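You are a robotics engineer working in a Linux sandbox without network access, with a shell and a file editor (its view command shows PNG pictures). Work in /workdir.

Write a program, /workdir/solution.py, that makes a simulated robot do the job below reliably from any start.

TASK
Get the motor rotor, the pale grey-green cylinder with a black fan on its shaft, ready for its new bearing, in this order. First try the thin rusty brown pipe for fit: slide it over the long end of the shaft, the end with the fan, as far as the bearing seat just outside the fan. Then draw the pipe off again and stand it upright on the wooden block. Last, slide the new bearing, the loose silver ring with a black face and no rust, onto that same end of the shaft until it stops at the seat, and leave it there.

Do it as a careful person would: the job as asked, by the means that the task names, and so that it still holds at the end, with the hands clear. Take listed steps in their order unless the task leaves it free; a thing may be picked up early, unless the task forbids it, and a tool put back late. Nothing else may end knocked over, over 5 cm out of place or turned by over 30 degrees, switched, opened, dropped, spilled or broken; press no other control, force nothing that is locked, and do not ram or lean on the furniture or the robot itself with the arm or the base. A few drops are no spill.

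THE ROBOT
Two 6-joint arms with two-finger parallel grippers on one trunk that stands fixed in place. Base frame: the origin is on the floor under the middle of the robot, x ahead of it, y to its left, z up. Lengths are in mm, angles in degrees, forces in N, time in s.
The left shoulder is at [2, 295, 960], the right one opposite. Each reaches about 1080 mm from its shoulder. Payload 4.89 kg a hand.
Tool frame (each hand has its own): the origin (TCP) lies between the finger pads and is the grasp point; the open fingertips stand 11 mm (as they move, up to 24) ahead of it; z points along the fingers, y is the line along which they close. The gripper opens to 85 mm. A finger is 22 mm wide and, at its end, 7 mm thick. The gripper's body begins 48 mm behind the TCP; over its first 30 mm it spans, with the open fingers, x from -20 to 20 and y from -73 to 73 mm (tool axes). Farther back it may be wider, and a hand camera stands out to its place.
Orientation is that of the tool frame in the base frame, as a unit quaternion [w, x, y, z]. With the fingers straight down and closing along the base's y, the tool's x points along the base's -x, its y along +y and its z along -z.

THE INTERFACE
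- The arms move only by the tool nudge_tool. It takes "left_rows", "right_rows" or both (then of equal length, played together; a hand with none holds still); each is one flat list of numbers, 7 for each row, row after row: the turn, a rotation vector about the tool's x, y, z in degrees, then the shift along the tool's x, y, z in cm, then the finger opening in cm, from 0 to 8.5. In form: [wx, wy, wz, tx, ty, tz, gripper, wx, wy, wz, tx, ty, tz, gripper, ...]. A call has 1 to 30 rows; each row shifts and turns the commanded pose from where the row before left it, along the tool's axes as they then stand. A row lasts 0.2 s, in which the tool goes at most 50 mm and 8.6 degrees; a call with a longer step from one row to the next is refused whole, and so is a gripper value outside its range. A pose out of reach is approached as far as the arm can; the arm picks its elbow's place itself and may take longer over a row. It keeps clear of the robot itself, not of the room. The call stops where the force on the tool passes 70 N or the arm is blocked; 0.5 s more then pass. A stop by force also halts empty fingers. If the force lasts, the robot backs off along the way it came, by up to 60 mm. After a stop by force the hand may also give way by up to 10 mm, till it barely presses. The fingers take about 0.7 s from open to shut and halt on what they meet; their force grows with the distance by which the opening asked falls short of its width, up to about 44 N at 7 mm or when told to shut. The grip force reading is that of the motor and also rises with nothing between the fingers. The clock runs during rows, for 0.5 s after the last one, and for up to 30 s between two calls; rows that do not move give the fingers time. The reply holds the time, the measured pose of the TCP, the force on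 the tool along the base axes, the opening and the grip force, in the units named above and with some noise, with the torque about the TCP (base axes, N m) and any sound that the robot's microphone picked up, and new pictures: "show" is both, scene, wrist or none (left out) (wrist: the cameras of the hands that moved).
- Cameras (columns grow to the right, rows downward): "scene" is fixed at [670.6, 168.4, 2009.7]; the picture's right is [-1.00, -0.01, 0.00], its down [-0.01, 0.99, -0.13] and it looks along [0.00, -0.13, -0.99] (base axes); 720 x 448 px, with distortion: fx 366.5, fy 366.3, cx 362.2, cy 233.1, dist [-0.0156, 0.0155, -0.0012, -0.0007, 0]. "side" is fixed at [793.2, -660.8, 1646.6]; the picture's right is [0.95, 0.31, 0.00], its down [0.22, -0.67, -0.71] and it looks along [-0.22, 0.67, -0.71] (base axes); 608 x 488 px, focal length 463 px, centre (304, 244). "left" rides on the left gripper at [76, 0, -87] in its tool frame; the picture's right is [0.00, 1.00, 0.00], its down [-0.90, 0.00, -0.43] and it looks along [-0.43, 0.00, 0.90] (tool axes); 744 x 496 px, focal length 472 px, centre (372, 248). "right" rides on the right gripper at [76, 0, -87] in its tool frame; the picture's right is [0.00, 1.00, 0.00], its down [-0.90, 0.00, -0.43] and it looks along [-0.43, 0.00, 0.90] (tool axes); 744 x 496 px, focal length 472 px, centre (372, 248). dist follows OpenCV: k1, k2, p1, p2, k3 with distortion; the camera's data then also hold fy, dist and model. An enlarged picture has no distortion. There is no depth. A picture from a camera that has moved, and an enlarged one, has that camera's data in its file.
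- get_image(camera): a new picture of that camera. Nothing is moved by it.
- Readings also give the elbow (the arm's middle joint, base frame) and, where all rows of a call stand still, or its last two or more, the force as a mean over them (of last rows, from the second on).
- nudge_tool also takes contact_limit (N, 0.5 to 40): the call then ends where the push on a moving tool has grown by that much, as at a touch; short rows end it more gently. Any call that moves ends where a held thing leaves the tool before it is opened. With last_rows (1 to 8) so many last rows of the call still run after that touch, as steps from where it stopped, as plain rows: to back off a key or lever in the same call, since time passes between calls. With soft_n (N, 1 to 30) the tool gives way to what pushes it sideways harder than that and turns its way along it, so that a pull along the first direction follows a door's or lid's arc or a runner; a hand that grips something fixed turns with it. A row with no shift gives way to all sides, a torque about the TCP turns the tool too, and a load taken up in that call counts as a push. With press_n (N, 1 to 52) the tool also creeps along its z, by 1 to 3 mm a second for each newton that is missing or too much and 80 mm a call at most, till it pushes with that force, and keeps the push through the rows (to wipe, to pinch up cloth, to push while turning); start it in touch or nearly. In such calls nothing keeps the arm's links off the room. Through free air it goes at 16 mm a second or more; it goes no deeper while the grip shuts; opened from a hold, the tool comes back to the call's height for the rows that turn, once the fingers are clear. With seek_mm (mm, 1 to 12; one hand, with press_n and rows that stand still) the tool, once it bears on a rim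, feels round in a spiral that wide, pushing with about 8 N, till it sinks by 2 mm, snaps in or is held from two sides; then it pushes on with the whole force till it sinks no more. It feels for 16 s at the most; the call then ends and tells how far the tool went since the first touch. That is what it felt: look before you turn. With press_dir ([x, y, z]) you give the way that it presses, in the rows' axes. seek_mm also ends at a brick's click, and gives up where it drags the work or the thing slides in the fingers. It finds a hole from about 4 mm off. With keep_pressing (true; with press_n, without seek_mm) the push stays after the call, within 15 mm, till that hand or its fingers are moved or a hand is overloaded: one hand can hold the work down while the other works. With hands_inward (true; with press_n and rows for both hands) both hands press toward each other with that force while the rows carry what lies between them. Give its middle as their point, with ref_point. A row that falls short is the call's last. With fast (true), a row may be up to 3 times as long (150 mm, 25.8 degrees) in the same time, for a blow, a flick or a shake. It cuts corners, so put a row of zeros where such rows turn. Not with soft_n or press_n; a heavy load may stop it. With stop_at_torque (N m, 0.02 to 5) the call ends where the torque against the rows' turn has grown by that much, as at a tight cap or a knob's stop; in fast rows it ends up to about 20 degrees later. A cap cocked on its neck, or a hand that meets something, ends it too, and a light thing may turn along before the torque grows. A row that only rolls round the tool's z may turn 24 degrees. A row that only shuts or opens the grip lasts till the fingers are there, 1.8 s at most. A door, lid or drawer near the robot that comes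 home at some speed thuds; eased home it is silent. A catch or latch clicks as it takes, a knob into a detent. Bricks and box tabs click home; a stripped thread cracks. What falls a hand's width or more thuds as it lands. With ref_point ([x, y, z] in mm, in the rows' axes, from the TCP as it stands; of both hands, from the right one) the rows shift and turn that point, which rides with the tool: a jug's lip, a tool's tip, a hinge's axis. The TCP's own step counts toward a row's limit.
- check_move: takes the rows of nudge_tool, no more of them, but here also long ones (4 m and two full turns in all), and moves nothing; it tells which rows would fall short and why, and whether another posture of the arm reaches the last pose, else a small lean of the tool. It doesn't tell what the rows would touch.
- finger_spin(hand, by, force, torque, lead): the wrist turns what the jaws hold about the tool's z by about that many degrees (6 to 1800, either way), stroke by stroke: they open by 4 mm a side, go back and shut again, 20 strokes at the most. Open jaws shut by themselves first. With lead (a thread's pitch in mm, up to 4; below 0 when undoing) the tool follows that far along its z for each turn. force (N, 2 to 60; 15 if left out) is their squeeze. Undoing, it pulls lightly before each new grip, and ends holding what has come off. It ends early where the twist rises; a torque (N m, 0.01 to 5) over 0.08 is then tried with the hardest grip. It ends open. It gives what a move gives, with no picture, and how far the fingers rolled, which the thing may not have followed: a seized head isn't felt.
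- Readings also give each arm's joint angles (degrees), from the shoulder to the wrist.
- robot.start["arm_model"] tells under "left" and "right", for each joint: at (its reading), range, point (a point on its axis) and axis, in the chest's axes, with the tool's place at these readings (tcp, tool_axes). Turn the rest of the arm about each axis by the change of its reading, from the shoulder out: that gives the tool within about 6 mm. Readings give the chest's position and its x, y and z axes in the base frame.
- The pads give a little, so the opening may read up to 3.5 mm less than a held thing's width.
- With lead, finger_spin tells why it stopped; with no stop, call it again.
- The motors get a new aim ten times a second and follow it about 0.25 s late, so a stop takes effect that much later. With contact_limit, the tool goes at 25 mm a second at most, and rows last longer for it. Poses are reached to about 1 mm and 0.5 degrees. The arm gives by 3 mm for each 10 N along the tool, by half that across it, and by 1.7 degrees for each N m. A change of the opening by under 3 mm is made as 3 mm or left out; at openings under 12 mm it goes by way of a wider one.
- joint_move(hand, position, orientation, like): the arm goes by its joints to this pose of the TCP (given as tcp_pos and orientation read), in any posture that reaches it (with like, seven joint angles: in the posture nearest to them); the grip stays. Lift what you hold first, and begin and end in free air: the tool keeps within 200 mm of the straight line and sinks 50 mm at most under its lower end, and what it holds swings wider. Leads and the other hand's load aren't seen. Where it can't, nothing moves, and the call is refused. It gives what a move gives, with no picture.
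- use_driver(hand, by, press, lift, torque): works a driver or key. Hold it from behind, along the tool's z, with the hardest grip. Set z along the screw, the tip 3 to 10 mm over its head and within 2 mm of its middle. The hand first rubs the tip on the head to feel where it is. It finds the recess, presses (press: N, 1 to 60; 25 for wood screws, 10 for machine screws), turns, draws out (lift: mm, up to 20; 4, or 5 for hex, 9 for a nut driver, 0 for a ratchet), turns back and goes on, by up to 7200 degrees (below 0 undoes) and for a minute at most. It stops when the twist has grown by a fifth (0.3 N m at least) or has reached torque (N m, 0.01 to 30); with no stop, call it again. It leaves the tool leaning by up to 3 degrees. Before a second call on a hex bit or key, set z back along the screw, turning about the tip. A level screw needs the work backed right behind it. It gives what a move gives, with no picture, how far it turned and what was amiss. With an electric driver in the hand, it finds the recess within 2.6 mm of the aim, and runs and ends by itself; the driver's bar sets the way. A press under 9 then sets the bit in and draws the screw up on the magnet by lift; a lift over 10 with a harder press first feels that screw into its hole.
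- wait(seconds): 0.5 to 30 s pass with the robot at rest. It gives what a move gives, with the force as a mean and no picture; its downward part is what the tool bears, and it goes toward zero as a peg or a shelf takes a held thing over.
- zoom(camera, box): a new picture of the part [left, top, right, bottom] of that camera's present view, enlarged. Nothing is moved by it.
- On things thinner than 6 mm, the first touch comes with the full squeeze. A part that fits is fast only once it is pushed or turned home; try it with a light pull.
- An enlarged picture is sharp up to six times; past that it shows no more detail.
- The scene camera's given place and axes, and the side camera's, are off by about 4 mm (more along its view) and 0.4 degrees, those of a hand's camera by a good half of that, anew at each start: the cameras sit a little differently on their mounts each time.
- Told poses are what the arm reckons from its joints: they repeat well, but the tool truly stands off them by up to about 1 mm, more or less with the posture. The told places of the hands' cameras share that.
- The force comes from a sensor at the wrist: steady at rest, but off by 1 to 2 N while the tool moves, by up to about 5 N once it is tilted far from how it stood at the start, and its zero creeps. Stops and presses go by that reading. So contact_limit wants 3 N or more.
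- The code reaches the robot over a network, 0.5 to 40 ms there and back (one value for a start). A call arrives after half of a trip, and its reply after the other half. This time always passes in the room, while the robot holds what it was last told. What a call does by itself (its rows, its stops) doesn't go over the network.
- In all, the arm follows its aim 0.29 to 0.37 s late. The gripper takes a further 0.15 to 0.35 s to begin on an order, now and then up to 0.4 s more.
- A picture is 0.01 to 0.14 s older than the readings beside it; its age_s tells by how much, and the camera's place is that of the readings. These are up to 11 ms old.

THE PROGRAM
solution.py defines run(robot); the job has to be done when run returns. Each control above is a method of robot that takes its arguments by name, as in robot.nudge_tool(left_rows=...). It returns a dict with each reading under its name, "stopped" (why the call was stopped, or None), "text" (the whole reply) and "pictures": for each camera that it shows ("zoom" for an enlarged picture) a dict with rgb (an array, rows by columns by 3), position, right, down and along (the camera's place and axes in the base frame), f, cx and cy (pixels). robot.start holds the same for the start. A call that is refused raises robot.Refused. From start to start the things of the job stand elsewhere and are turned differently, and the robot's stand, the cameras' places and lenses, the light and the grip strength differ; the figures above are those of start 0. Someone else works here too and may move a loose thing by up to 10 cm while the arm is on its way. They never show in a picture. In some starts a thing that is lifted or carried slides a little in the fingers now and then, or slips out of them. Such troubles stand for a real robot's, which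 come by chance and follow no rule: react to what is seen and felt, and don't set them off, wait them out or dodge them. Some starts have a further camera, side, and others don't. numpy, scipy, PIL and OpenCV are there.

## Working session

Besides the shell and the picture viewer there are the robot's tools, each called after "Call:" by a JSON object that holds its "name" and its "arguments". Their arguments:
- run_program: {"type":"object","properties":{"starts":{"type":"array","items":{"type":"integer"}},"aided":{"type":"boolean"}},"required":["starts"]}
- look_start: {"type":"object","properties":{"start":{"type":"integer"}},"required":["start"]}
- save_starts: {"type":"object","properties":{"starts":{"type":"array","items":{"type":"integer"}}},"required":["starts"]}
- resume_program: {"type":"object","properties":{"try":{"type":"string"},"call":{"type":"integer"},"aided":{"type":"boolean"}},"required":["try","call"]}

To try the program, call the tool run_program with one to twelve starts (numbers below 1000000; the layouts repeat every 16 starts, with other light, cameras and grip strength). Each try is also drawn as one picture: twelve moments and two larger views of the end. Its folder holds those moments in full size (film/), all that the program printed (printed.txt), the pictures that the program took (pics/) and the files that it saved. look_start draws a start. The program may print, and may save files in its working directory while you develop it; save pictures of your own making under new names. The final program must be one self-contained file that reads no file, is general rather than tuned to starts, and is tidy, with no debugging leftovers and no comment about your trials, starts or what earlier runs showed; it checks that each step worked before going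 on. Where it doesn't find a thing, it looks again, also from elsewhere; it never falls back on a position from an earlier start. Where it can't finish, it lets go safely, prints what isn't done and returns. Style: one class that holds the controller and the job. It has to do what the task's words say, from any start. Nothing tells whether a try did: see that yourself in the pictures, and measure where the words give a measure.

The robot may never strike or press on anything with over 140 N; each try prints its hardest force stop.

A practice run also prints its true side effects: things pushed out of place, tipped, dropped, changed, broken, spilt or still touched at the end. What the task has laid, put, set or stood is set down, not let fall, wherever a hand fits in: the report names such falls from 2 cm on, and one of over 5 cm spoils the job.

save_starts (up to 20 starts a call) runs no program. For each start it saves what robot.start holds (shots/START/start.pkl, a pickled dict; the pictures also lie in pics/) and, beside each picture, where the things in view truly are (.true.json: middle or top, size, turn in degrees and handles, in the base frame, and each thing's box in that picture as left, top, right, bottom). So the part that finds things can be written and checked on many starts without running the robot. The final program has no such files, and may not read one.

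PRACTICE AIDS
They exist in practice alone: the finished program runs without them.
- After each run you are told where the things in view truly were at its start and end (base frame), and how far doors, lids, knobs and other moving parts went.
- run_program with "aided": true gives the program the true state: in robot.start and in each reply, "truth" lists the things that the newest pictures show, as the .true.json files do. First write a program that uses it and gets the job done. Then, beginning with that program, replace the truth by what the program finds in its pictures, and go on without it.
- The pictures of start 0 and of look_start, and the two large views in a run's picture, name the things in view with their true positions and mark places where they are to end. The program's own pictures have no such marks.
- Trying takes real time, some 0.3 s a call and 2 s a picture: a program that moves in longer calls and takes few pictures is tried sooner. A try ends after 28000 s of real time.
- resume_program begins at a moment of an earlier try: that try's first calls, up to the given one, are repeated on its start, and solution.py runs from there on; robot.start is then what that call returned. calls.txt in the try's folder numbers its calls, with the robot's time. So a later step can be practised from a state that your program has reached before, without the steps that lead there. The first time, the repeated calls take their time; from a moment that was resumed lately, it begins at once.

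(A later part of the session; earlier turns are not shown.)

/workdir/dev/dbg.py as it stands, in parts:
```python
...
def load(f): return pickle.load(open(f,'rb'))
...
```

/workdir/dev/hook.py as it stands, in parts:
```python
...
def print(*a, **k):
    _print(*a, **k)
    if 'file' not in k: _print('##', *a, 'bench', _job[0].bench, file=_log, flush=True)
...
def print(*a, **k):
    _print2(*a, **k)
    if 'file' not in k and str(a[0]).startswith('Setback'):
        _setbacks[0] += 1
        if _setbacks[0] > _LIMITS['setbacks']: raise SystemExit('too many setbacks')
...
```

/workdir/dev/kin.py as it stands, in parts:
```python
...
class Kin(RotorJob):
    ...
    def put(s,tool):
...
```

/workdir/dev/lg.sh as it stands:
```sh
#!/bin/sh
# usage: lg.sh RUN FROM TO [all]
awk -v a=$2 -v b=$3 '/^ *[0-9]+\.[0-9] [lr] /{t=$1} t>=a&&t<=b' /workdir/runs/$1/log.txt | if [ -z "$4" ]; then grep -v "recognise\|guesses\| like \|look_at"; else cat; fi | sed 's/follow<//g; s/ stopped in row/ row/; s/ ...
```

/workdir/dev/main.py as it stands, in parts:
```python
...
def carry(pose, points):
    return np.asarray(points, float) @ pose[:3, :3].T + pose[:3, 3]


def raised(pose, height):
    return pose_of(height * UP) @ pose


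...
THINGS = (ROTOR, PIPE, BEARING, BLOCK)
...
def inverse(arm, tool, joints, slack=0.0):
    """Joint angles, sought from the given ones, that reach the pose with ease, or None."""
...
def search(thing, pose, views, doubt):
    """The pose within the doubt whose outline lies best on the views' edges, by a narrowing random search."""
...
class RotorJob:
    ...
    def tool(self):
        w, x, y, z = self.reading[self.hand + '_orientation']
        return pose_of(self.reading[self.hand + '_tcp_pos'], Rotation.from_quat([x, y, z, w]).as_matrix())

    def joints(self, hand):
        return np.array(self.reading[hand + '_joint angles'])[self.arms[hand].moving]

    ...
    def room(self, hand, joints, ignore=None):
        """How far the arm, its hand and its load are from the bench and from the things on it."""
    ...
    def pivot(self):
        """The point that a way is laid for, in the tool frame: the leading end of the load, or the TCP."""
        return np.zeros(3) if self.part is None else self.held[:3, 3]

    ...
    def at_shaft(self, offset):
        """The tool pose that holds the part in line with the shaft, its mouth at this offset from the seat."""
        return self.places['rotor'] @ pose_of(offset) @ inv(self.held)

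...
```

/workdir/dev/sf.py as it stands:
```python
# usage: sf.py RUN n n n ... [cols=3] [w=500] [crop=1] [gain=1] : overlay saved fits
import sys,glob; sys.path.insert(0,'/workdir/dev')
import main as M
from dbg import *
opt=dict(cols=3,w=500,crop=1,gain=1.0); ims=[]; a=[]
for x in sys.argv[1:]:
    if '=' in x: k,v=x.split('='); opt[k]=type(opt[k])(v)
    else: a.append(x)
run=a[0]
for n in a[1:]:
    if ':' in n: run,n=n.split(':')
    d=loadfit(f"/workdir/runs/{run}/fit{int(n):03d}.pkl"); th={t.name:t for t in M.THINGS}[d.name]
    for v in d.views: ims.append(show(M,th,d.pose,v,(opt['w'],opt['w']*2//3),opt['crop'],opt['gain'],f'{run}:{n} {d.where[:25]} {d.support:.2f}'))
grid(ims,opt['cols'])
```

```bash
cd /workdir; dev/lg.sh 018_start1 60 560 | grep -v "rest\|view" | cut -c1-160 | head -120
```

```text
 60.5 r move<close_on<grasp n=1 at [647.7,-76.1,887.6] F=[-1.8,0.5,-0.7] w=38.4 q=[9,30,97,129,61,-86] 
 62.1 r set_fingers<close_on<grasp n=1 at [647.7,-76.1,887.7] F=[-1.6,0.4,-0.6] w=23.9 q=[9,30,97,129,61,-86] 
 63.4 r move<pick<take n=3 at [647.2,-76.1,932.5] F=[-2.2,0.3,-3.0] w=23.9 q=[9,26,94,123,61,-86] 
 fit024 pipe measure_hold<pick<take s=0.72 at [641. -1.1 915.5] z [0.087,-0.996,0.017] moved [ 0.27 1.05 -0.01 -0.08 -0.02]
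 fit025 pipe measure_hold<pick<take s=0.79 at [641.1 -1.1 915.7] z [0.087,-0.996,0.016] moved [ 0.31 1.29 0.03 0. -0.04]
## INJECT pipe travel row 12/30 at [-97. -22. 64.] up 0.08 width 0.0
 72.6 r travel<carry_level<bring_to_shaft n=30 at [692.5,-215.8,940.0] F=[-2.0,1.3,-1.5] w=0.0 q=[-3,23,97,124,64,-97] 
## Setback: the pipe has left the fingers.
 76.3 r feel<back_away<empty_hand n=15 at [687.0,-246.7,1002.8] F=[-1.6,0.5,-1.4] w=0.0 q=[-6,18,94,114,64,-100] 
## LIES pipe [-53. 11. 13.] tilt 89 yaw 8.0
## Setback: the pipe is out of reach.
 163.1 r travel<grasp<drag_clear n=10 at [725.2,-223.7,947.1] F=[-0.7,0.9,-0.1] w=38.0 q=[0,24,96,134,75,-97] mouth [-63.45 -6.18 -33.48] 
 fit114 pipe confirm<grasp<drag_clear s=0.74 at [ 730.9 -110.5 871.4] z [0.116,-0.993,0.024] moved [ 0.43 0.71 0.74 0.35 -0.17]
 165.7 r move<close_on<grasp n=1 at [728.2,-222.0,937.4] F=[-1.6,0.4,-0.9] w=38.0 q=[0,25,96,134,74,-97] mouth [-60.85 -14.32 -37.14] 
 168.8 r feel<close_on<grasp n=12 at [737.6,-209.1,896.5] F=[-1.2,0.8,-0.3] w=38.0 q=[1,30,96,140,75,-96] 
 170.8 r feel<close_on<grasp n=18 at [738.4,-209.3,889.9] F=[-0.8,0.3,0.9] w=38.0 q=[1,30,96,140,75,-96] STOP row 7 
 171.7 r move<close_on<grasp n=1 at [738.6,-209.5,890.7] F=[-1.1,0.9,-0.8] w=38.0 q=[1,30,96,140,75,-96] 
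 173.2 r set_fingers<close_on<grasp n=1 at [737.7,-209.2,891.0] F=[-1.0,0.0,-0.2] w=23.9 q=[1,30,96,139,75,-96] 
 177.9 r feel<drag_clear<drag_clear n=13 at [697.2,-186.4,890.9] F=[-3.1,1.5,1.3] w=23.9 q=[4,27,102,142,76,-94] STOP row 13 
 179.8 r set_fingers<let_go<drag_clear n=1 at [697.7,-186.5,889.7] F=[-1.1,0.8,-0.7] w=30.4 q=[3,27,102,142,76,-94] 
 181.1 r set_fingers<let_go<drag_clear n=1 at [697.7,-186.5,889.7] F=[-1.1,0.1,-0.8] w=38.4 q=[3,27,102,142,76,-94] 
 184.6 r feel<back_away<let_go n=14 at [682.9,-205.4,955.8] F=[-1.1,1.1,-1.5] w=38.4 q=[2,19,101,134,75,-96] 
## DRAGGED [-41. 22. 1.]
 203.2 r travel<grasp<drag_clear n=10 at [694.7,-201.9,945.7] F=[-0.7,0.4,-0.2] w=38.0 q=[2,24,94,124,75,-96] 
 fit128 pipe confirm<grasp<drag_clear s=0.74 at [690.1 -86.9 870.9] z [0.12,-0.993,0.017] moved [-0.03 0.67 0.2 -0.28 -0.01]
 205.8 r move<close_on<grasp n=1 at [695.6,-197.3,938.6] F=[-1.3,-0.2,-0.3] w=38.0 q=[3,24,94,124,76,-94] 
 208.9 r feel<close_on<grasp n=12 at [700.1,-185.0,894.5] F=[-0.9,0.4,-0.5] w=38.0 q=[4,28,95,130,76,-93] 
 210.9 r feel<close_on<grasp n=17 at [699.9,-185.8,887.3] F=[-1.0,0.8,0.1] w=38.0 q=[4,29,96,131,76,-94] STOP row 7 
 211.8 r move<close_on<grasp n=1 at [699.8,-186.0,889.0] F=[-1.2,-0.2,-1.0] w=38.0 q=[3,28,96,132,75,-94] 
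 213.4 r set_fingers<close_on<grasp n=1 at [699.8,-185.9,889.0] F=[-1.4,0.1,-0.5] w=23.9 q=[3,28,96,132,75,-94] 
 215.7 r feel<drag_clear<drag_clear n=7 at [687.1,-164.8,889.3] F=[-0.5,-0.7,-0.8] w=23.9 q=[6,28,97,133,76,-92] 
 217.5 r set_fingers<let_go<drag_clear n=1 at [687.1,-164.8,889.3] F=[-0.8,-0.4,-1.2] w=30.0 q=[6,28,97,133,76,-92] 
 218.8 r set_fingers<let_go<drag_clear n=1 at [687.1,-164.8,889.3] F=[-0.8,-0.6,-0.9] w=38.0 q=[6,28,97,133,76,-92] 
 222.4 r feel<back_away<let_go n=14 at [680.5,-182.6,956.4] F=[-1.5,0.4,-1.9] w=38.0 q=[4,22,95,124,76,-93] 
## DRAGGED [-13. 21. 1.]
 237.5 r travel<grasp<pick n=10 at [682.5,-169.7,940.4] F=[-2.4,-0.2,-0.5] w=38.4 q=[0,24,97,124,60,-99] 
 fit142 pipe confirm<grasp<pick s=0.77 at [678.4 -65.9 871.5] z [0.122,-0.992,0.016] moved [-0.17 1.12 0.44 -0.19 -0.11]
 240.1 r move<close_on<grasp n=1 at [683.0,-163.5,934.9] F=[-2.2,0.1,-0.6] w=38.4 q=[0,25,98,126,60,-98] 
 243.4 r feel<close_on<grasp n=12 at [684.8,-142.0,896.8] F=[-3.8,-0.1,-0.4] w=38.4 q=[2,29,98,132,60,-96] STOP row 12 
 244.4 r set_fingers<grasp<pick n=1 at [684.9,-142.1,897.0] F=[-3.7,0.1,-0.9] w=38.4 q=[2,29,98,132,60,-96] 
## Setback: the fingers did not get round the pipe.
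 248.1 r feel<back_away<empty_hand n=15 at [682.1,-176.8,958.8] F=[-3.3,0.6,-1.3] w=38.4 q=[-1,23,96,122,60,-100] 
 287.7 r travel<grasp<drag_clear n=11 at [682.2,-179.7,945.7] F=[-1.4,0.8,-0.1] w=38.4 q=[4,23,95,124,75,-93] 
 fit176 pipe confirm<grasp<drag_clear s=0.80 at [678.6 -65.8 870.8] z [0.123,-0.992,0.018] moved [ 0.11 0.07 0.18 -0.33 -0.1 ]
 290.4 r move<close_on<grasp n=1 at [684.5,-175.8,938.4] F=[-0.9,0.7,-0.8] w=38.4 q=[5,24,95,126,76,-93] 
 293.5 r feel<close_on<grasp n=12 at [688.6,-164.2,895.7] F=[-1.4,1.2,-0.7] w=38.4 q=[6,28,96,131,76,-91] 
 295.0 r feel<close_on<grasp n=18 at [689.6,-164.3,892.1] F=[-1.6,0.8,-0.8] w=38.4 q=[6,28,96,132,76,-92] STOP row 5 
 295.9 r move<close_on<grasp n=1 at [688.2,-164.9,894.4] F=[-2.0,0.4,-0.5] w=38.4 q=[6,28,96,131,76,-92] 
 297.4 r set_fingers<close_on<grasp n=1 at [688.4,-164.8,894.5] F=[-1.2,0.7,0.4] w=23.9 q=[6,28,96,131,76,-92] 
 300.7 r feel<drag_clear<drag_clear n=7 at [675.8,-143.3,894.3] F=[-0.8,-0.9,-0.5] w=23.9 q=[8,27,97,132,76,-90] 
 302.5 r set_fingers<let_go<drag_clear n=1 at [675.8,-143.3,894.3] F=[-1.2,-0.4,-0.3] w=30.4 q=[8,27,97,132,76,-90] 
 303.8 r set_fingers<let_go<drag_clear n=1 at [675.8,-143.3,894.3] F=[-1.2,-0.1,-0.4] w=38.4 q=[8,27,97,132,76,-90] 
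 307.6 r feel<back_away<let_go n=15 at [668.7,-161.2,961.9] F=[-0.9,1.0,-0.7] w=38.4 q=[6,21,95,123,76,-91] 
## DRAGGED [-13. 21. 5.]
 326.1 r travel<grasp<pick n=32 at [659.9,-73.8,939.9] F=[1.1,-1.6,0.6] w=37.6 q=[29,36,75,105,121,115] 
 fit185 pipe confirm<grasp<pick s=0.76 at [665.2 -43.7 871.1] z [0.13,-0.991,0.013] moved [-0.01 0.54 -0.46 0.23 -0.14]
 328.8 r move<close_on<grasp n=1 at [662.8,-80.0,933.3] F=[1.3,-1.5,0.5] w=37.6 q=[29,36,77,108,121,115] 
 331.9 r feel<close_on<grasp n=12 at [671.2,-102.5,894.3] F=[1.5,-1.3,0.8] w=37.6 q=[27,38,81,114,121,112] 
 334.1 r feel<close_on<grasp n=18 at [671.2,-102.3,887.4] F=[1.5,-1.6,1.4] w=37.6 q=[27,38,81,115,121,112] STOP row 8 
 335.0 r move<close_on<grasp n=1 at [670.2,-103.0,889.2] F=[1.5,-2.0,0.6] w=37.6 q=[27,38,81,115,121,113] 
 336.5 r set_fingers<close_on<grasp n=1 at [670.3,-103.1,889.2] F=[1.6,-2.2,0.7] w=23.9 q=[27,38,81,115,121,113] 
 337.9 r move<pick<take n=3 at [670.2,-103.5,934.2] F=[1.1,-1.5,-1.9] w=23.9 q=[27,35,79,109,121,113] 
 fit186 pipe measure_hold<pick<take s=0.77 at [664.8 -44. 916.3] z [0.126,-0.992,0.011] moved [-0.22 -0.02 -0.46 0.25 0.11]
 fit187 pipe measure_hold<pick<take s=0.76 at [664.8 -44. 916.4] z [0.126,-0.992,0.01] moved [-0.22 -0. -0.49 0.25 0.11]
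 345.4 r travel<set_down<take n=18 at [656.7,67.6,912.0] F=[1.8,-1.7,-1.1] w=23.9 q=[41,47,66,113,132,140] 
 fit188 pipe measure_hold<set_down<take s=0.72 at [665.1 126.8 896.5] z [0.0,-1.0,0.009] moved [-0.25 0.14 0.39 -0.14 0.03]
 fit189 pipe measure_hold<set_down<take s=0.64 at [666. 125.5 894.7] z [-0.007,-1.0,0.021] moved [-0.39 -1.91 1.7 -0.9 0.01]
 348.5 r move<set_down<take n=1 at [657.7,67.7,902.5] F=[1.8,-1.0,-1.2] w=23.9 q=[41,48,66,113,132,140] 
 351.3 r feel<set_down<take n=19 at [657.7,67.5,891.0] F=[2.0,-1.4,0.9] w=23.9 q=[41,49,66,114,132,140] STOP row 12 
 352.6 r set_fingers<let_go<set_down n=1 at [657.5,67.7,891.5] F=[1.8,-1.7,2.9] w=30.4 q=[41,49,66,114,132,140] 
 353.9 r set_fingers<let_go<set_down n=1 at [657.4,67.7,891.3] F=[1.7,-1.7,3.8] w=38.4 q=[41,49,66,114,132,140] 
 357.6 r feel<back_away<let_go n=15 at [627.2,103.5,942.7] F=[1.6,-1.6,0.1] w=38.4 q=[45,47,60,103,132,144] 
 366.2 r travel<grasp<pick n=34 at [675.2,22.6,941.0] F=[-2.2,0.9,-1.1] w=38.4 q=[16,36,78,116,60,-71] 
 fit190 pipe confirm<grasp<pick s=0.74 at [671.3 127. 871. ] z [-0.009,-1.0,0.017] moved [ 5.46 0.94 -0.19 -0.07 -0.58]
 368.7 r move<close_on<grasp n=1 at [678.1,29.2,934.2] F=[-1.6,-0.3,-0.5] w=38.4 q=[16,37,77,116,60,-71] 
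 371.9 r feel<close_on<grasp n=12 at [673.0,51.9,894.8] F=[-2.7,0.4,-1.7] w=38.4 q=[18,40,78,122,60,-68] 
 374.0 r feel<close_on<grasp n=18 at [672.6,51.9,888.0] F=[-2.5,0.2,0.8] w=38.4 q=[18,41,78,122,60,-68] STOP row 8 
 374.9 r move<close_on<grasp n=1 at [673.4,51.5,889.2] F=[-2.9,0.3,-1.2] w=38.4 q=[18,41,78,122,60,-68] 
 376.3 r set_fingers<close_on<grasp n=1 at [672.5,52.0,889.2] F=[-2.5,0.9,-0.9] w=23.9 q=[18,40,78,122,60,-68] 
 377.6 r move<pick<take n=3 at [673.1,51.5,934.3] F=[-2.3,0.5,-3.8] w=23.9 q=[18,38,76,117,60,-68] 
 fit191 pipe measure_hold<pick<take s=0.84 at [672.1 126.4 916.5] z [-0.013,-1.0,0.014] moved [0.01 0.13 0.33 0.06 0.29]
 fit192 pipe measure_hold<pick<take s=0.84 at [672.1 126.4 916.5] z [-0.013,-1.0,0.014] moved [0.01 0.14 0.33 0.06 0.29]
## INJECT pipe travel row 22/30 at [-79. -4. 94.] up 0.11 width 0.0
 389.1 r travel<carry_level<bring_to_shaft n=42 at [711.8,-197.2,971.6] F=[-2.0,0.8,-0.3] w=0.0 q=[-1,27,84,109,66,-90] 
## Setback: the pipe has left the fingers.
 392.6 r feel<back_away<empty_hand n=14 at [714.1,-225.8,1035.5] F=[-2.1,0.8,-1.1] w=0.0 q=[-3,24,79,99,66,-92] 
## LIES pipe [-82. 28. 13.] tilt 89 yaw 0.0
 423.4 r travel<grasp<drag_clear n=14 at [699.1,-196.3,939.7] F=[-2.0,0.2,-1.2] w=37.6 q=[-3,24,99,130,61,-91] 
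 fit226 pipe confirm<grasp<drag_clear s=0.74 at [710.7 -93. 872.1] z [-0.029,-1.0,0.012] moved [-0.08 1.72 0.83 0.05 -0.01]
 425.9 r move<close_on<grasp n=1 at [701.0,-190.3,934.9] F=[-1.9,0.0,-0.4] w=37.6 q=[-2,25,98,130,61,-91] 
 428.9 r feel<close_on<grasp n=12 at [705.5,-171.4,901.1] F=[-3.5,1.3,-2.5] w=37.6 q=[0,29,98,135,61,-89] STOP row 12 
 429.9 r set_fingers<grasp<drag_clear n=1 at [705.7,-171.9,901.6] F=[-3.1,0.2,-2.4] w=37.6 q=[0,29,98,135,61,-89] 
## Setback: the fingers did not get round the pipe.
 433.6 r feel<back_away<empty_hand n=15 at [697.2,-205.6,961.9] F=[-2.5,0.4,-1.1] w=37.6 q=[-4,22,97,126,60,-92] 
 463.8 r travel<grasp<drag_clear n=10 at [697.3,-206.1,946.9] F=[-0.1,-0.3,0.2] w=38.4 q=[2,23,95,126,77,-87] 
 fit261 pipe confirm<grasp<drag_clear s=0.82 at [710.9 -92.9 870.9] z [-0.029,-0.999,0.019] moved [0.04 0.27 0.48 0.03 0.01]
 466.2 r move<close_on<grasp n=1 at [700.2,-202.1,939.0] F=[-1.6,0.6,-0.9] w=38.4 q=[2,24,95,128,77,-86] 
 469.3 r feel<close_on<grasp n=12 at [706.1,-191.3,894.5] F=[-1.2,0.7,-0.3] w=38.4 q=[3,28,96,133,77,-85] 
 471.6 r feel<close_on<grasp n=17 at [706.1,-191.6,887.4] F=[-0.9,0.7,0.0] w=38.4 q=[3,29,97,134,77,-85] STOP row 8 
 472.5 r move<close_on<grasp n=1 at [705.8,-192.4,888.8] F=[-1.1,0.0,-0.6] w=38.4 q=[4,29,97,134,77,-85] 
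 474.0 r set_fingers<close_on<grasp n=1 at [705.7,-192.5,888.9] F=[-1.1,-0.3,-0.3] w=23.9 q=[4,29,97,134,77,-85] 
 476.1 r set_fingers<let_go<drag_clear n=1 at [705.7,-192.5,888.9] F=[-1.2,0.2,-0.7] w=30.0 q=[4,29,97,134,77,-85] 
 477.4 r set_fingers<let_go<drag_clear n=1 at [705.7,-192.5,888.9] F=[-0.7,0.1,-0.9] w=38.0 q=[4,29,97,134,77,-85] 
 481.1 r feel<back_away<let_go n=15 at [697.0,-208.5,956.7] F=[-0.8,0.0,-1.1] w=38.0 q=[2,22,95,125,77,-86] 
## DRAGGED [ 0. -0. 0.]
 496.3 r travel<grasp<drag_clear n=10 at [698.5,-205.9,946.7] F=[-0.7,-0.1,-1.0] w=38.0 q=[2,23,95,127,77,-87] 
 fit275 pipe confirm<grasp<drag_clear s=0.78 at [711.2 -92.6 870.8] z [-0.027,-0.999,0.018] moved [-0.04 0.35 0.09 0.06 0.01]
 498.7 r move<close_on<grasp n=1 at [700.7,-202.4,938.9] F=[-0.9,-0.3,-0.7] w=38.0 q=[2,24,95,127,76,-86] 
 501.9 r feel<close_on<grasp n=12 at [706.4,-191.6,895.2] F=[-1.2,0.4,-0.3] w=38.0 q=[3,28,96,133,77,-85] 
 504.1 r feel<close_on<grasp n=18 at [707.1,-191.9,887.3] F=[-1.2,0.7,-0.1] w=38.0 q=[3,29,96,134,77,-85] STOP row 9 
 505.0 r move<close_on<grasp n=1 at [705.9,-191.6,889.4] F=[-0.6,-0.2,-1.5] w=38.0 q=[3,29,97,134,77,-85] 
 506.5 r set_fingers<close_on<grasp n=1 at [705.7,-192.2,889.5] F=[-0.8,0.9,-0.6] w=23.9 q=[4,29,97,134,77,-85] 
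 508.0 r set_fingers<let_go<drag_clear n=1 at [705.7,-192.2,889.4] F=[-0.3,0.8,-0.6] w=30.0 q=[4,29,97,134,77,-85] 
 509.1 r set_fingers<let_go<drag_clear n=1 at [705.7,-192.2,889.4] F=[-0.7,0.7,-0.9] w=38.0 q=[4,29,97,134,77,-85] 
 512.8 r feel<back_away<let_go n=15 at [696.4,-208.3,956.6] F=[-1.4,0.0,-1.3] w=38.0 q=[2,22,95,126,77,-87] 
## DRAGGED [-0. -0. 0.]
 527.0 r travel<grasp<drag_clear n=10 at [698.4,-205.5,945.2] F=[-1.0,0.0,-0.7] w=37.6 q=[2,23,95,127,76,-86] 
 fit287 pipe confirm<grasp<drag_clear s=0.79 at [710.8 -92.6 871. ] z [-0.028,-0.999,0.016] moved [-0.16 0.76 0.42 -0.22 -0.03]
 529.4 r move<close_on<grasp n=1 at [700.0,-202.2,939.3] F=[-0.2,0.6,-0.6] w=37.6 q=[2,24,95,128,76,-86] 
 532.5 r feel<close_on<grasp n=12 at [705.3,-192.3,894.7] F=[-0.8,0.0,-0.3] w=37.6 q=[3,28,96,133,77,-85] 
```

```bash
cd /workdir; cat > dev/slips.py <<'EOF'
import glob,re,sys
for run in sorted(glob.glob('/workdir/runs/0%s_start*'%sys.argv[1])):
    try: L=open(run+'/log.txt').read().split('\n')
    except: continue
    loaded=0; t0=None
    for i,l in enumerate(L):
        if 'has left the fingers' in l and not any('INJECT' in x for x in L[i-2:i]):
            j=max(k for k in range(i) if re.match(r' *\d+\.\d [lr] ',L[k]))
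            g=max(k for k in range(j+1) if 'set_fingers<close_on' in L[k] or 'set_fingers<grasp' in L[k] or 'set_fingers<pick' in L[k])
            f=lambda s: re.sub(r'follow<| F=.*?\]| q=.*?\]','',s)[:110]
            print(run[-11:],l[16:23],'dt %.1f'%(float(L[j].split()[0])-float(L[g].split()[0])),f(L[j]),'| from',re.search(r'at (\[.*?\])',L[g])[1])
EOF
python3 dev/slips.py '1[2-9]'
```

```text
/012_start3 bearing dt 6.7  184.1 l travel<set_down<take n=11 at [899.2, 196.8, 930.4] w=0.0 STOP stopped in row 7 (left hand): the held  | from [922.7, 309.5, 885.8]
/012_start3 bearing dt 7.4  256.1 l travel<set_down<take n=9 at [885.2, 126.9, 931.6] w=14.8 STOP stopped in row 9 (left hand): the held  | from [907.9, 252.3, 886.0]
/012_start4 pipe ha dt 19.6   87.4 r move<sight_shaft<slide_to_seat n=3 at [838.5, -381.4, 948.4] w=0.0 STOP stopped in row 3 (right hand) | from [697.0, -127.0, 888.3]
/012_start5 bearing dt 11.3  300.4 r travel<travel<sight_shaft n=61 at [642.2, -132.2, 1082.3] w=17.5 STOP stopped in row 30 (right hand): | from [857.8, 203.8, 886.2]
/012_start8 bearing dt 5.7  245.3 r travel<sight_shaft<slide_to_seat n=54 at [848.2, 73.3, 1031.9] w=0.0 STOP stopped in row 6 (right han | from [846.5, 81.4, 886.1]
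015_start12 pipe ha dt 1.3   75.8 r move<pick<take n=3 at [695.8, -125.1, 933.4] w=0.0 STOP stopped in row 3 (right hand): the held thing | from [696.3, -125.3, 888.3]
015_start12 pipe ha dt 5.4  127.3 r travel<bring_to_shaft<slide_on n=17 at [712.5, -159.2, 1007.9] w=0.0 STOP stopped in row 5 (right han | from [693.6, -125.3, 888.1]
015_start12 bearing dt 7.7  276.6 l travel<set_down<take n=20 at [762.2, 68.4, 931.8] w=0.0 STOP stopped in row 12 (left hand): the held  | from [828.3, 321.5, 887.1]
015_start12 bearing dt 15.1  389.4 l travel<put_back<empty_hand n=16 at [748.7, 19.1, 929.8] w=0.0 STOP stopped in row 7 (left hand): the  | from [795.6, 220.3, 886.0]
015_start14 pipe ha dt 6.6   75.6 r travel<bring_to_shaft<slide_on n=17 at [772.6, -208.9, 1007.5] w=0.0 STOP stopped in row 10 (right ha | from [696.6, -75.3, 888.1]
/015_start9 bearing dt 5.1  214.2 r travel<bring_to_shaft<slide_on n=20 at [715.3, -57.0, 1004.6] w=0.7 STOP stopped in row 4 (right hand | from [715.0, -56.2, 886.4]
/017_start0 pipe ha dt 1.3  219.8 r move<pick<take n=3 at [707.7, -30.6, 933.0] w=0.0 STOP stopped in row 3 (right hand): the held thing  | from [708.4, -30.6, 887.7]
/017_start2 pipe ha dt 10.4  140.4 r travel<carry_level<bring_to_shaft n=30 at [789.5, -333.5, 949.2] w=0.0 mouth [ -0.17 -11.63  73.73] S | from [651.3, -66.0, 888.0]
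/017_start2 bearing dt 1.3  344.0 r move<pick<take n=3 at [661.1, -56.0, 931.2] w=29.2 STOP stopped in row 3 (right hand): the held thing | from [661.0, -55.9, 886.2]
/017_start3 bearing dt 1.3  405.1 r move<pick<take n=3 at [764.2, -171.3, 930.5] w=0.0 mouth [-71.46 -12.52 -17.88] STOP stopped in row 3 | from [763.8, -171.9, 885.6]
/017_start5 pipe ha dt 5.3  124.4 r travel<carry_level<bring_to_shaft n=24 at [797.5, -119.5, 941.6] w=0.0 STOP stopped in row 6 (right h | from [782.6, -81.3, 894.1]
/017_start5 pipe ha dt 1.3  174.8 r move<pick<take n=3 at [789.4, -78.2, 934.6] w=0.0 STOP stopped in row 3 (right hand): the held thing  | from [789.9, -78.0, 889.7]
/017_start8 pipe ha dt 1.2  337.6 r move<pick<take n=3 at [882.5, -398.9, 932.7] w=0.0 STOP stopped in row 3 (right hand): the held thing | from [882.7, -398.5, 887.6]
/017_start8 bearing dt 11.9  499.8 l travel<set_down<take n=58 at [775.1, 183.2, 926.9] w=28.5 STOP stopped in row 30 (left hand): the hel | from [784.1, 491.9, 886.6]
/018_start0 pipe ha dt 1.5   65.7 r move<pick<take n=3 at [696.3, -74.6, 933.5] w=0.0 STOP stopped in row 3 (right hand): the held thing  | from [696.7, -74.6, 887.5]
/018_start0 bearing dt 1.4  337.7 r move<pick<take n=3 at [711.4, -54.2, 931.4] w=27.6 STOP stopped in row 3 (right hand): the held thing | from [710.6, -54.4, 886.0]
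/018_start2 bearing dt 1.3  225.2 l move<pick<take n=3 at [753.7, 493.0, 931.3] w=23.7 STOP stopped in row 3 (left hand): the held thing  | from [753.6, 493.0, 885.7]
/018_start4 bearing dt 9.0  426.1 l travel<set_down<take n=36 at [692.2, 80.0, 928.1] w=28.4 STOP stopped in row 18 (left hand): the held | from [673.5, 247.9, 886.1]
/018_start4 bearing dt 1.3  471.0 r move<pick<take n=3 at [688.5, 98.9, 931.6] w=0.0 STOP stopped in row 3 (right hand): the held thing l | from [688.5, 98.9, 886.5]
/018_start9 pipe ha dt 21.4   85.6 r feel<put_back<empty_hand n=35 at [697.6, -76.4, 912.0] w=0.0 STOP stopped in row 23 (right hand): the | from [696.4, -75.7, 888.2]
/018_start9 bearing dt 8.6  334.1 l travel<set_down<take n=36 at [704.6, 190.4, 927.3] w=0.0 STOP stopped in row 13 (left hand): the held | from [698.8, 317.8, 884.9]
/018_start9 bearing dt 5.8  447.4 r travel<carry_level<bring_to_shaft n=26 at [744.7, -122.6, 959.3] w=13.3 STOP stopped in row 10 (right | from [712.3, -53.4, 886.5]
```

```bash
cd /workdir; dev/lg.sh 018_start10 60 560 | grep -v "rest\|view" | cut -c1-160 | tail -32 | head -24; grep -n "fit.*pipe recognise" runs/018_start10/log.txt | awk '$5>"s=0.6"' | cut -c1-120 | tail -12;  grep -n "fit.*bearing recognise" runs/018_start2/log.txt | tail -150 | head -30 | cut -c1-100
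```

```text
 fit025 pipe measure_hold<pick<take s=0.84 at [689.7 49.3 917. ] z [0.096,-0.995,0.013] moved [-0.19 2.02 -0.4 0.11 -0.15]
 fit026 pipe measure_hold<pick<take s=0.81 at [689.8 49.2 917.2] z [0.096,-0.995,0.012] moved [-0.16 2.27 -0.37 0.21 -0.16]
## INJECT pipe travel row 23/30 at [ -33. -122. 71.] up 0.14 width 0.0
 76.7 r travel<carry_level<bring_to_shaft n=30 at [804.5,-264.6,946.5] F=[-1.6,-0.9,-0.4] w=0.0 q=[-6,33,82,126,66,-100] mouth [-35.79 1.17 54.73] 
## Setback: the pipe has left the fingers.
 80.4 r feel<back_away<empty_hand n=15 at [789.4,-291.0,1009.7] F=[-1.2,-0.5,-0.6] w=0.0 q=[-8,28,81,118,66,-102] 
## LIES pipe [126. -58. 13.] tilt 89 yaw -160.0
## Setback: the pipe is out of reach.
## Setback: the pipe is out of reach.
## Setback: the pipe is out of reach.
## Setback: the pipe is out of reach.
 304.7 r travel<grasp<pick n=15 at [959.4,-232.7,943.6] F=[-1.9,-1.0,-1.0] w=38.0 q=[-4,64,26,92,60,-116] 
 fit169 pipe confirm<grasp<pick s=0.64 at [ 945.2 -133.2 871.6] z [0.333,-0.942,0.045] moved [-0.42 0.2 2.68 1.11 0.96]
 307.2 r move<close_on<grasp n=1 at [963.2,-227.8,935.8] F=[-1.6,-1.2,0.0] w=38.0 q=[-4,67,21,89,59,-118] 
 310.3 r feel<close_on<grasp n=12 at [965.5,-205.1,898.6] F=[-1.9,-0.8,0.1] w=38.0 q=[-3,68,24,94,59,-116] 
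 312.7 r feel<close_on<grasp n=19 at [965.0,-205.3,890.7] F=[-1.9,-1.2,0.6] w=38.0 q=[-3,68,25,95,59,-116] STOP row 9 
 313.5 r move<close_on<grasp n=1 at [965.8,-204.4,891.9] F=[-1.8,-1.4,-0.2] w=38.0 q=[-3,68,25,96,59,-116] 
 314.8 r set_fingers<close_on<grasp n=1 at [965.8,-204.5,892.0] F=[-2.1,-1.6,0.1] w=24.0 q=[-3,68,25,96,59,-116] 
 316.0 r move<pick<take n=3 at [966.6,-204.7,935.9] F=[-1.9,-1.1,-3.0] w=24.0 q=[-3,69,18,89,59,-116] 
 fit170 pipe measure_hold<pick<take s=0.67 at [ 945.6 -132.1 917.5] z [0.341,-0.94,0.01] moved [-0.19 1.11 -0.81 2.18 0.29]
 fit171 pipe measure_hold<pick<take s=0.71 at [ 945.4 -132.3 918.2] z [0.343,-0.939,0.006] moved [-0.23 1.8 -0.7 2.43 0.31]
## Setback: there is no free way for the hand.
## Setback: there is no free way for the hand.
## Setback: there is no free way for the hand.
162:  fit114 pipe recognise<find<find s=0.75 at [ 990.3 -257.2  874.2] z [-0.36, 0.933, 0.012] moved [-0.17  0.09  0.12 
163:  fit115 pipe recognise<find<find s=0.83 at [ 943.8 -130.3  872.4] z [0.349, -0.937, 0.009] moved [ 0.06 -0.09 -0.03
164:  fit116 pipe recognise<find<find s=0.78 at [ 943.4 -130.5  873.2] z [0.352, -0.936, 0.001] moved [-0.17  0.22 -0.07
194:  fit139 pipe recognise<find<find s=0.78 at [ 943.7 -130.2  872.7] z [0.348, -0.937, 0.01] moved [6.54 0.43 2.4  0.1
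195:  fit140 pipe recognise<find<find s=0.77 at [ 943.8 -130.2  872.6] z [0.348, -0.938, 0.009] moved [ 0.09  0.17 -0.14
196:  fit141 pipe recognise<find<find s=0.79 at [ 943.8 -130.1  872.6] z [0.347, -0.938, 0.009] moved [ 0.09 -0.15 -0.07
197:  fit142 pipe recognise<find<find s=0.79 at [ 943.7 -130.1  872.6] z [0.347, -0.938, 0.009] moved [-0.08  0.   -0.1 
226:  fit164 pipe recognise<find<find s=0.62 at [ 991.5 -257.   871.5] z [-0.354, 0.935, 0.008] moved [-9.05 -0.75 -0.84
227:  fit165 pipe recognise<find<find s=0.78 at [ 944.4 -130.3  872. ] z [0.339, -0.941, 0.012] moved [ 8.09 -0.27  0.59
228:  fit166 pipe recognise<find<find s=0.84 at [ 944.9 -130.3  871.4] z [0.315, -0.948, 0.051] moved [ 0.95 -1.14  0.6 
229:  fit167 pipe recognise<find<find s=0.70 at [ 944.4 -130.3  871.8] z [0.341, -0.94, 0.012] moved [ 0.03 -0.23  0.02 
230:  fit168 pipe recognise<find<find s=0.76 at [ 944.8 -130.5  871.4] z [0.313, -0.948, 0.059] moved [-0.13 -0.07  0.12
148:  fit085 bearing recognise<find<find s=0.94 at [754.3 487.6 859.4] z [-0.001, 0.0, 1.0] moved [-
149:  fit086 bearing recognise<find<find s=0.84 at [754.1 487.5 859.5] z [-0.001, 0.0, 1.0] moved [-
180:  fit102 bearing recognise<find<find s=0.94 at [754.4 487.6 858.8] z [-0.001, 0.0, 1.0] moved [-
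181:  fit103 bearing recognise<find<find s=0.31 at [744.1 487.1 894.4] z [0.166, 0.012, 0.986] moved
182:  fit104 bearing recognise<find<find s=0.79 at [754.3 487.6 858.8] z [-0.001, 0.0, 1.0] moved [-
244:  fit132 bearing recognise<find<find s=0.36 at [ 988.8 -125.2  858.4] z [-0.0, 0.0, 1.0] moved [
245:  fit133 bearing recognise<find<find s=0.31 at [ 579.  -168.6  858.3] z [-0.001, 0.001, 1.0] mov
246:  fit134 bearing recognise<find<find s=0.15 at [ 790.5 -237.9  930.1] z [0.008, -0.985, 0.17] mo
247:  fit135 bearing recognise<find<find s=0.33 at [ 787.9 -176.6  918.9] z [-0.033, -0.975, 0.218] 
248:  fit136 bearing recognise<find<find s=0.35 at [ 792.7 -186.4  921. ] z [0.082, -0.979, 0.186] m
249:  fit137 bearing recognise<find<find s=0.35 at [ 786.8 -188.6  922.1] z [-0.056, -0.982, 0.179] 
250:  fit138 bearing recognise<find<find s=0.21 at [ 790.5 -215.9  925. ] z [0.028, -0.991, 0.13] mo
251:  fit139 bearing recognise<find<find s=0.12 at [ 790.3 -233.6  927.6] z [0.015, -0.993, 0.115] m
254:  fit140 bearing recognise<find<find s=0.34 at [ 630.2 -177.1  858.6] z [-0.0, 0.001, 1.0] moved
255:  fit141 bearing recognise<find<find s=0.22 at [ 643.4 -206.2  894.1] z [-0.046, 0.163, 0.986] m
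256:  fit142 bearing recognise<find<find s=0.38 at [ 992.2 -125.2  858.2] z [-0.0, 0.001, 1.0] moved
257:  fit143 bearing recognise<find<find s=0.11 at [ 793.4 -236.3  931.7] z [0.006, -0.985, 0.17] mo
258:  fit144 bearing recognise<find<find s=0.33 at [ 787.9 -174.6  918.4] z [-0.044, -0.976, 0.213] 
259:  fit145 bearing recognise<find<find s=0.33 at [ 787.5 -176.8  919.9] z [-0.047, -0.971, 0.233] 
260:  fit146 bearing recognise<find<find s=0.25 at [ 789.4 -188.8  921.7] z [0.029, -0.987, 0.158] m
261:  fit147 bearing recognise<find<find s=0.22 at [ 790.8 -216.1  925.3] z [0.041, -0.989, 0.14] mo
262:  fit148 bearing recognise<find<find s=0.21 at [ 790.8 -217.4  926.5] z [0.033, -0.987, 0.156] m
265:  fit149 bearing recognise<find<find s=0.08 at [ 786.5 -233.5  931.2] z [-0.015, -0.981, 0.193] 
266:  fit150 bearing recognise<find<find s=0.24 at [ 786.5 -171.9  917.4] z [-0.08, -0.97, 0.231] mo
267:  fit151 bearing recognise<find<find s=0.31 at [ 786.8 -175.3  918.7] z [-0.046, -0.981, 0.19] m
268:  fit152 bearing recognise<find<find s=0.17 at [ 790.5 -208.7  923.9] z [-0.004, -0.971, 0.239] 
269:  fit153 bearing recognise<find<find s=0.21 at [ 790.2 -209.5  924.8] z [-0.002, -0.969, 0.247] 
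270:  fit154 bearing recognise<find<find s=0.19 at [ 788.5 -212.2  925. ] z [0.024, -0.993, 0.119] m
275:  fit155 bearing recognise<find<find s=0.00 at [ 790.4 -237.9  930. ] z [0.002, -0.986, 0.164] m
279:  fit156 bearing recognise<find<find s=0.00 at [ 790.4 -237.9  930. ] z [0.002, -0.986, 0.164] m
```

```bash
cd /workdir; export OMP_NUM_THREADS=1; python3 dev/sf.py 018_start2 132 140 149 018_start10:163 018_start10:169 018_start1:226 crop=0 w=620
```

```text
(no output)
```

View /tmp/m.png

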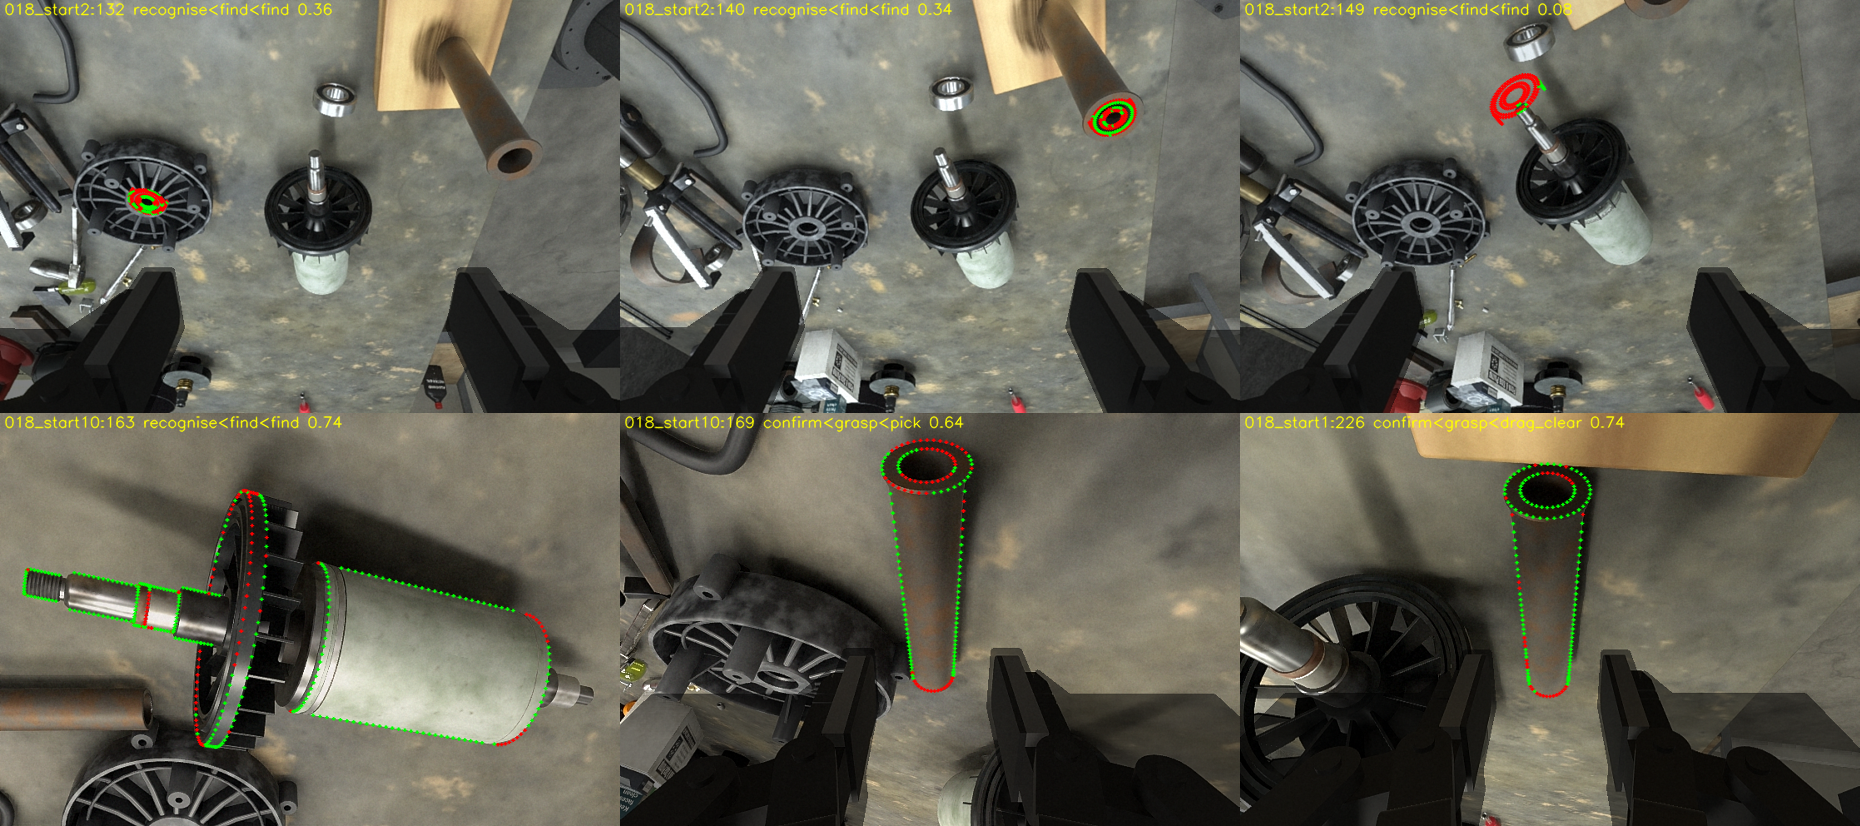

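```bash
cd /workdir/dev; export OMP_NUM_THREADS=1; ls ../runs/018_start10/state*; cat kin.py | head -90; cat t20.py
```

```text
../runs/018_start10/state1.pkl
../runs/018_start10/state10.pkl
../runs/018_start10/state2.pkl
../runs/018_start10/state3.pkl
../runs/018_start10/state4.pkl
../runs/018_start10/state5.pkl
../runs/018_start10/state6.pkl
../runs/018_start10/state7.pkl
../runs/018_start10/state8.pkl
../runs/018_start10/state9.pkl
# kinematic harness: runs the job's motion planning with perfect seeing and touch
import sys; sys.path.insert(0,'/workdir/dev')
import main as M, pickle, json, numpy as np
from main import *
from types import SimpleNamespace as NS
np.set_printoptions(precision=1, suppress=True, linewidth=170)
_plan=M.plan_of
M.plan_of=lambda *a: NS(image=np.zeros((2,2,3)))
M.mount_of=lambda p: np.eye(4)
class Kin(RotorJob):
    def __init__(s,start,world):
        super().__init__(NS(start=start,Refused=KeyError)); s.reading=dict(start); s.world=world; s.bench=860.0; s.notes=[]; s.t=0; s.carried=[]
        s.overview=view_of(start['pictures']['scene'])
    def put(s,tool):
        arm=s.arms[s.hand]; q=inverse(arm,tool,s.joints(s.hand))
        if q is None:
            q=inverse(arm,tool,arm.at)
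            s.notes.append(f'IK {"jump" if q is not None else "fail"} {sys._getframe(2).f_code.co_name}<{sys._getframe(3).f_code.co_name} {tool[:3,3]}')
            if q is None: q=s.joints(s.hand)
        full=np.array(s.reading[s.hand+'_joint angles']); full[arm.moving]=q
        x,y,z,w=Rotation.from_matrix(tool[:3,:3]).as_quat()
        s.reading.update({s.hand+'_joint angles':full,s.hand+'_tcp_pos':tool[:3,3],s.hand+'_orientation':[w,x,y,z]})
    def follow(s,path,**o):
        for p in path:
            s.put(p); s.t+=0.2
            if s.part is not None: s.carried.append((s.part.name,s.hand,(p@s.held)[:3,3],(p@s.held)[2,2]))
        s.t+=0.6
        s.reading[s.hand+'_width']=s.opening[s.hand] or s.target.width
        s.check_hold()
        if s.part is not None: s.world[s.part.name]=s.places[s.part.name]
        return False
    def view(s,box=None): return s.overview
    def fixed_view(s,c): return s.overview
    def enlarged(s,v,p): return v
    def measure_hold(s,v): pass
    def measure_bench(s): s.use('right'); s.travel(pose_of((540,-140,1240))@DOWNWARD)
    def survey(s): s.measure_bench(); s.park()
    def confirm(s,t,*a): return s.places[t.name]
    def find(s,t):
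        s.target=t
        if s.look_at(middle_of(t,s.world[t.name]),UP) is None: raise RuntimeError('no look at '+t.name)
        s.places[t.name]=s.world[t.name]; return s.world[t.name]
    def close_on(s,part,tool):
        low=carry(tool,fingertips(part.width))[:,2].min()
        if low<868: tool=s.sources[part.name]=raised(tool,861.5-low)
        s.move(tool); s.set_fingers(0.0); return True
    def pass_step(s): s.aim=np.zeros(2); s.move(s.at_shaft((0,0,CLEAR)))
    def slide_home(s,z): s.slide(z,5)
    def feel(s,goal,stride,limit=4.0):
        down=sys._getframe(1).f_code.co_name in('set_down','put_back')
        s.follow(line(s.tool(),raised(goal,12) if down else goal,10)); return down
def world_of(n):
    t=json.load(open(f'/workdir/shots/{n}/pics/000_scene.true.json')); t=t if isinstance(t,list) else t.get('things',t)
    d={x['name']:np.array(x.get('centre') or x.get('top'),float) for x in t}
    seat=d['front bearing seat']
    return dict(rotor=frame_of(seat,(0,-.9866,.1633),UP),pipe=frame_of(seat+[-144,118+67.5,-50],(0,-1,.012),UP),block=pose_of(seat+[-100,-115,-24]),bearing=pose_of(d['new bearing']-[0,0,6]))
def start_of(n): return pickle.load(open(f'/workdir/shots/{n}/start.pkl','rb'))
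def play(job,steps):
    for st in steps:
        try: getattr(job,st)()
        except RuntimeError as e: return f'{st}: {e}'
    return 'ok'
def describe(job):
    out=[]
    for key in (('pipe','right'),('bearing','left'),('bearing','right')):
        c=[x for x in job.carried if x[:2]==key]
        if c:
            P=np.array([x[2] for x in c]); out.append(f'{key[0][0]}{key[1][0]} n={len(c)} high={(P[:,2]>935).sum()} top={P[:,2].max()-860:.0f} from={P[0,:2].round()}')
    return ' | '.join(out)
if __name__=='__main__':
    for n in map(int,sys.argv[1:]):
        job=Kin(start_of(n),world_of(n))
        print(n,play(job,['survey','try_pipe','stand_pipe','fit_bearing','stand_pipe','withdraw']),f't={job.t:.0f}',describe(job),job.notes[:3],flush=True)
from kin import *
import time
seed=int(sys.argv[1]); rng=np.random.default_rng(seed); N=int(sys.argv[2]); part={'p':PIPE,'b':BEARING}[sys.argv[3]]
def gap(world,pose):
    b=np.array([[0,0,z,12] for z in np.linspace(6,129,30)]) if part is PIPE else np.array([[14*np.cos(a),14*np.sin(a),6,6] for a in np.linspace(0,6.28,16)])
    c=carry(pose,b[:,:3]); return min((gap_to(t,world[t.name],c)-b[:,3]).min() for t in (ROTOR,BLOCK)+((PIPE,) if part is BEARING else ()))
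bad=0
for k in range(N):
    n=rng.integers(16); w=world_of(n); seat=w['rotor'][:3,3]*[1,1,0]+[0,0,860]
    if part is BEARING: w['pipe']=pose_of(seat+[-107,-115,38])
    while 1:
        yaw=-90+rng.normal(0,12) if rng.random()<0.65 else rng.uniform(0,360)
        f=step_of(seat+[rng.uniform(-160,60),rng.uniform(-220,170),0],(0,0,yaw))
        if gap(w,f@part.rests[0])>0: break
    way=rng.choice([-1,1])
    for d in range(70):
        g=f@pose_of((0,way,0))
        if gap(w,g@part.rests[0])<0 or g[0,3]<seat[0]-170: break
        f=g
    w[part.name]=f@part.rests[0]
    job=Kin(start_of(n),w); job.survey(); job.find(BLOCK); job.find(ROTOR)
    if part is BEARING: job.find(PIPE)
    used=[]
    def grasp(s,p,h,g,place):
        used.append(h[0]+str([i for i,x in enumerate(p.grips+p.pinches) if x is g][0])+'@%d,%d'%tuple((middle_of(p,place)-seat)[:2])); RotorJob.grasp(s,p,h,g,place)
    Kin.grasp=grasp; t=time.time()
    try: job.find(part); job.take(part); job.bring_to_shaft(); r='ok'
    except RuntimeError as e: r=str(e); bad+=1
    if r!='ok' or job.notes or len(sys.argv)>4: print(n,(f[:2,3]-seat[:2]).round(),'yaw',round((yaw+90+180)%360-180),'gap %.0f'%gap(w,f@part.rests[0]),used,r,job.notes[:1],'%.0fs'%(time.time()-t),flush=True)
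print('bad',bad,'of',N)
```

```bash
cd /workdir/dev; export OMP_NUM_THREADS=1; cat > t29.py <<'EOF'
from kin import *
from dbg import load
def job_of(f):
    d=load(f); job=Kin(d['start'],{}); 
    for k,v in d.items():
        if k not in('start','clock'): setattr(job,k,v)
    if job.part is not None: job.part={t.name:t for t in THINGS}[job.part.name]
    return job
if __name__=='__main__':
    job=job_of('../runs/018_start10/state6.pkl'); d=load('../runs/018_start10/fit171.pkl'); job.put(d['tool']); print(job.notes,job.joints('right'),job.bumps)
    full=np.array(job.reading['right_joint angles']); full[job.arms['right'].moving]=inverse(job.arms['right'],d['tool'],np.array([-3,69,18,89,59,-116.]),8); job.reading['right_joint angles']=full; print(full)
    start=job.tool(); goal=job.at_shaft((0,-12,72)); print(goal[:3,3], job.room('right',job.joints('right')))
    for up in (0,10,20,30,40): print(up,inverse(job.arms['right'],raised(start,up),job.joints('right'),8))
    print(carry(start,job.pivot()),carry(goal,job.pivot()))
EOF
python3 t29.py
```

```text
Traceback (most recent call last):
  File "/workdir/dev/t29.py", line 10, in <module>
    job=job_of('../runs/018_start10/state6.pkl'); d=load('../runs/018_start10/fit171.pkl'); job.put(d['tool']); print(job.notes,job.joints('right'),job.bumps)
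                                                                                            ~~~~~~~^^^^^^^^^^^
  File "/workdir/dev/kin.py", line 18, in put
    s.notes.append(f'IK {"jump" if q is not None else "fail"} {sys._getframe(2).f_code.co_name}<{sys._getframe(3).f_code.co_name} {tool[:3,3]}')
                                                               ~~~~~~~~~~~~~^^^
ValueError: call stack is not deep enough
```

```bash
cd /workdir/dev; export OMP_NUM_THREADS=1; sed -i 's/job.put(d\[.tool.\]); print/(lambda:(lambda:job.put(d["tool"]))())(); print/' t29.py; python3 t29.py
```

```text
['IK fail <lambda><<module> [ 966.6 -204.8  936.3]'] [26.1 -7.2 75.2 68.  90.  26.1] []
[  -2.7    68.61    0.     17.76   88.76   59.23 -115.48]
[ 842.76 -281.    950.56] (np.float64(45.18463506636044), np.float64(45.946387169110544))
0 [  -2.7    68.61   17.76   88.76   59.23 -115.48]
10 [  -2.7    68.97   15.56   86.93   59.23 -115.48]
20 [  -2.7    69.6    12.81   84.82   59.23 -115.48]
30 None
40 None
[ 945.57 -132.14  917.5 ] [ 841.9  -209.21  920.21]
```

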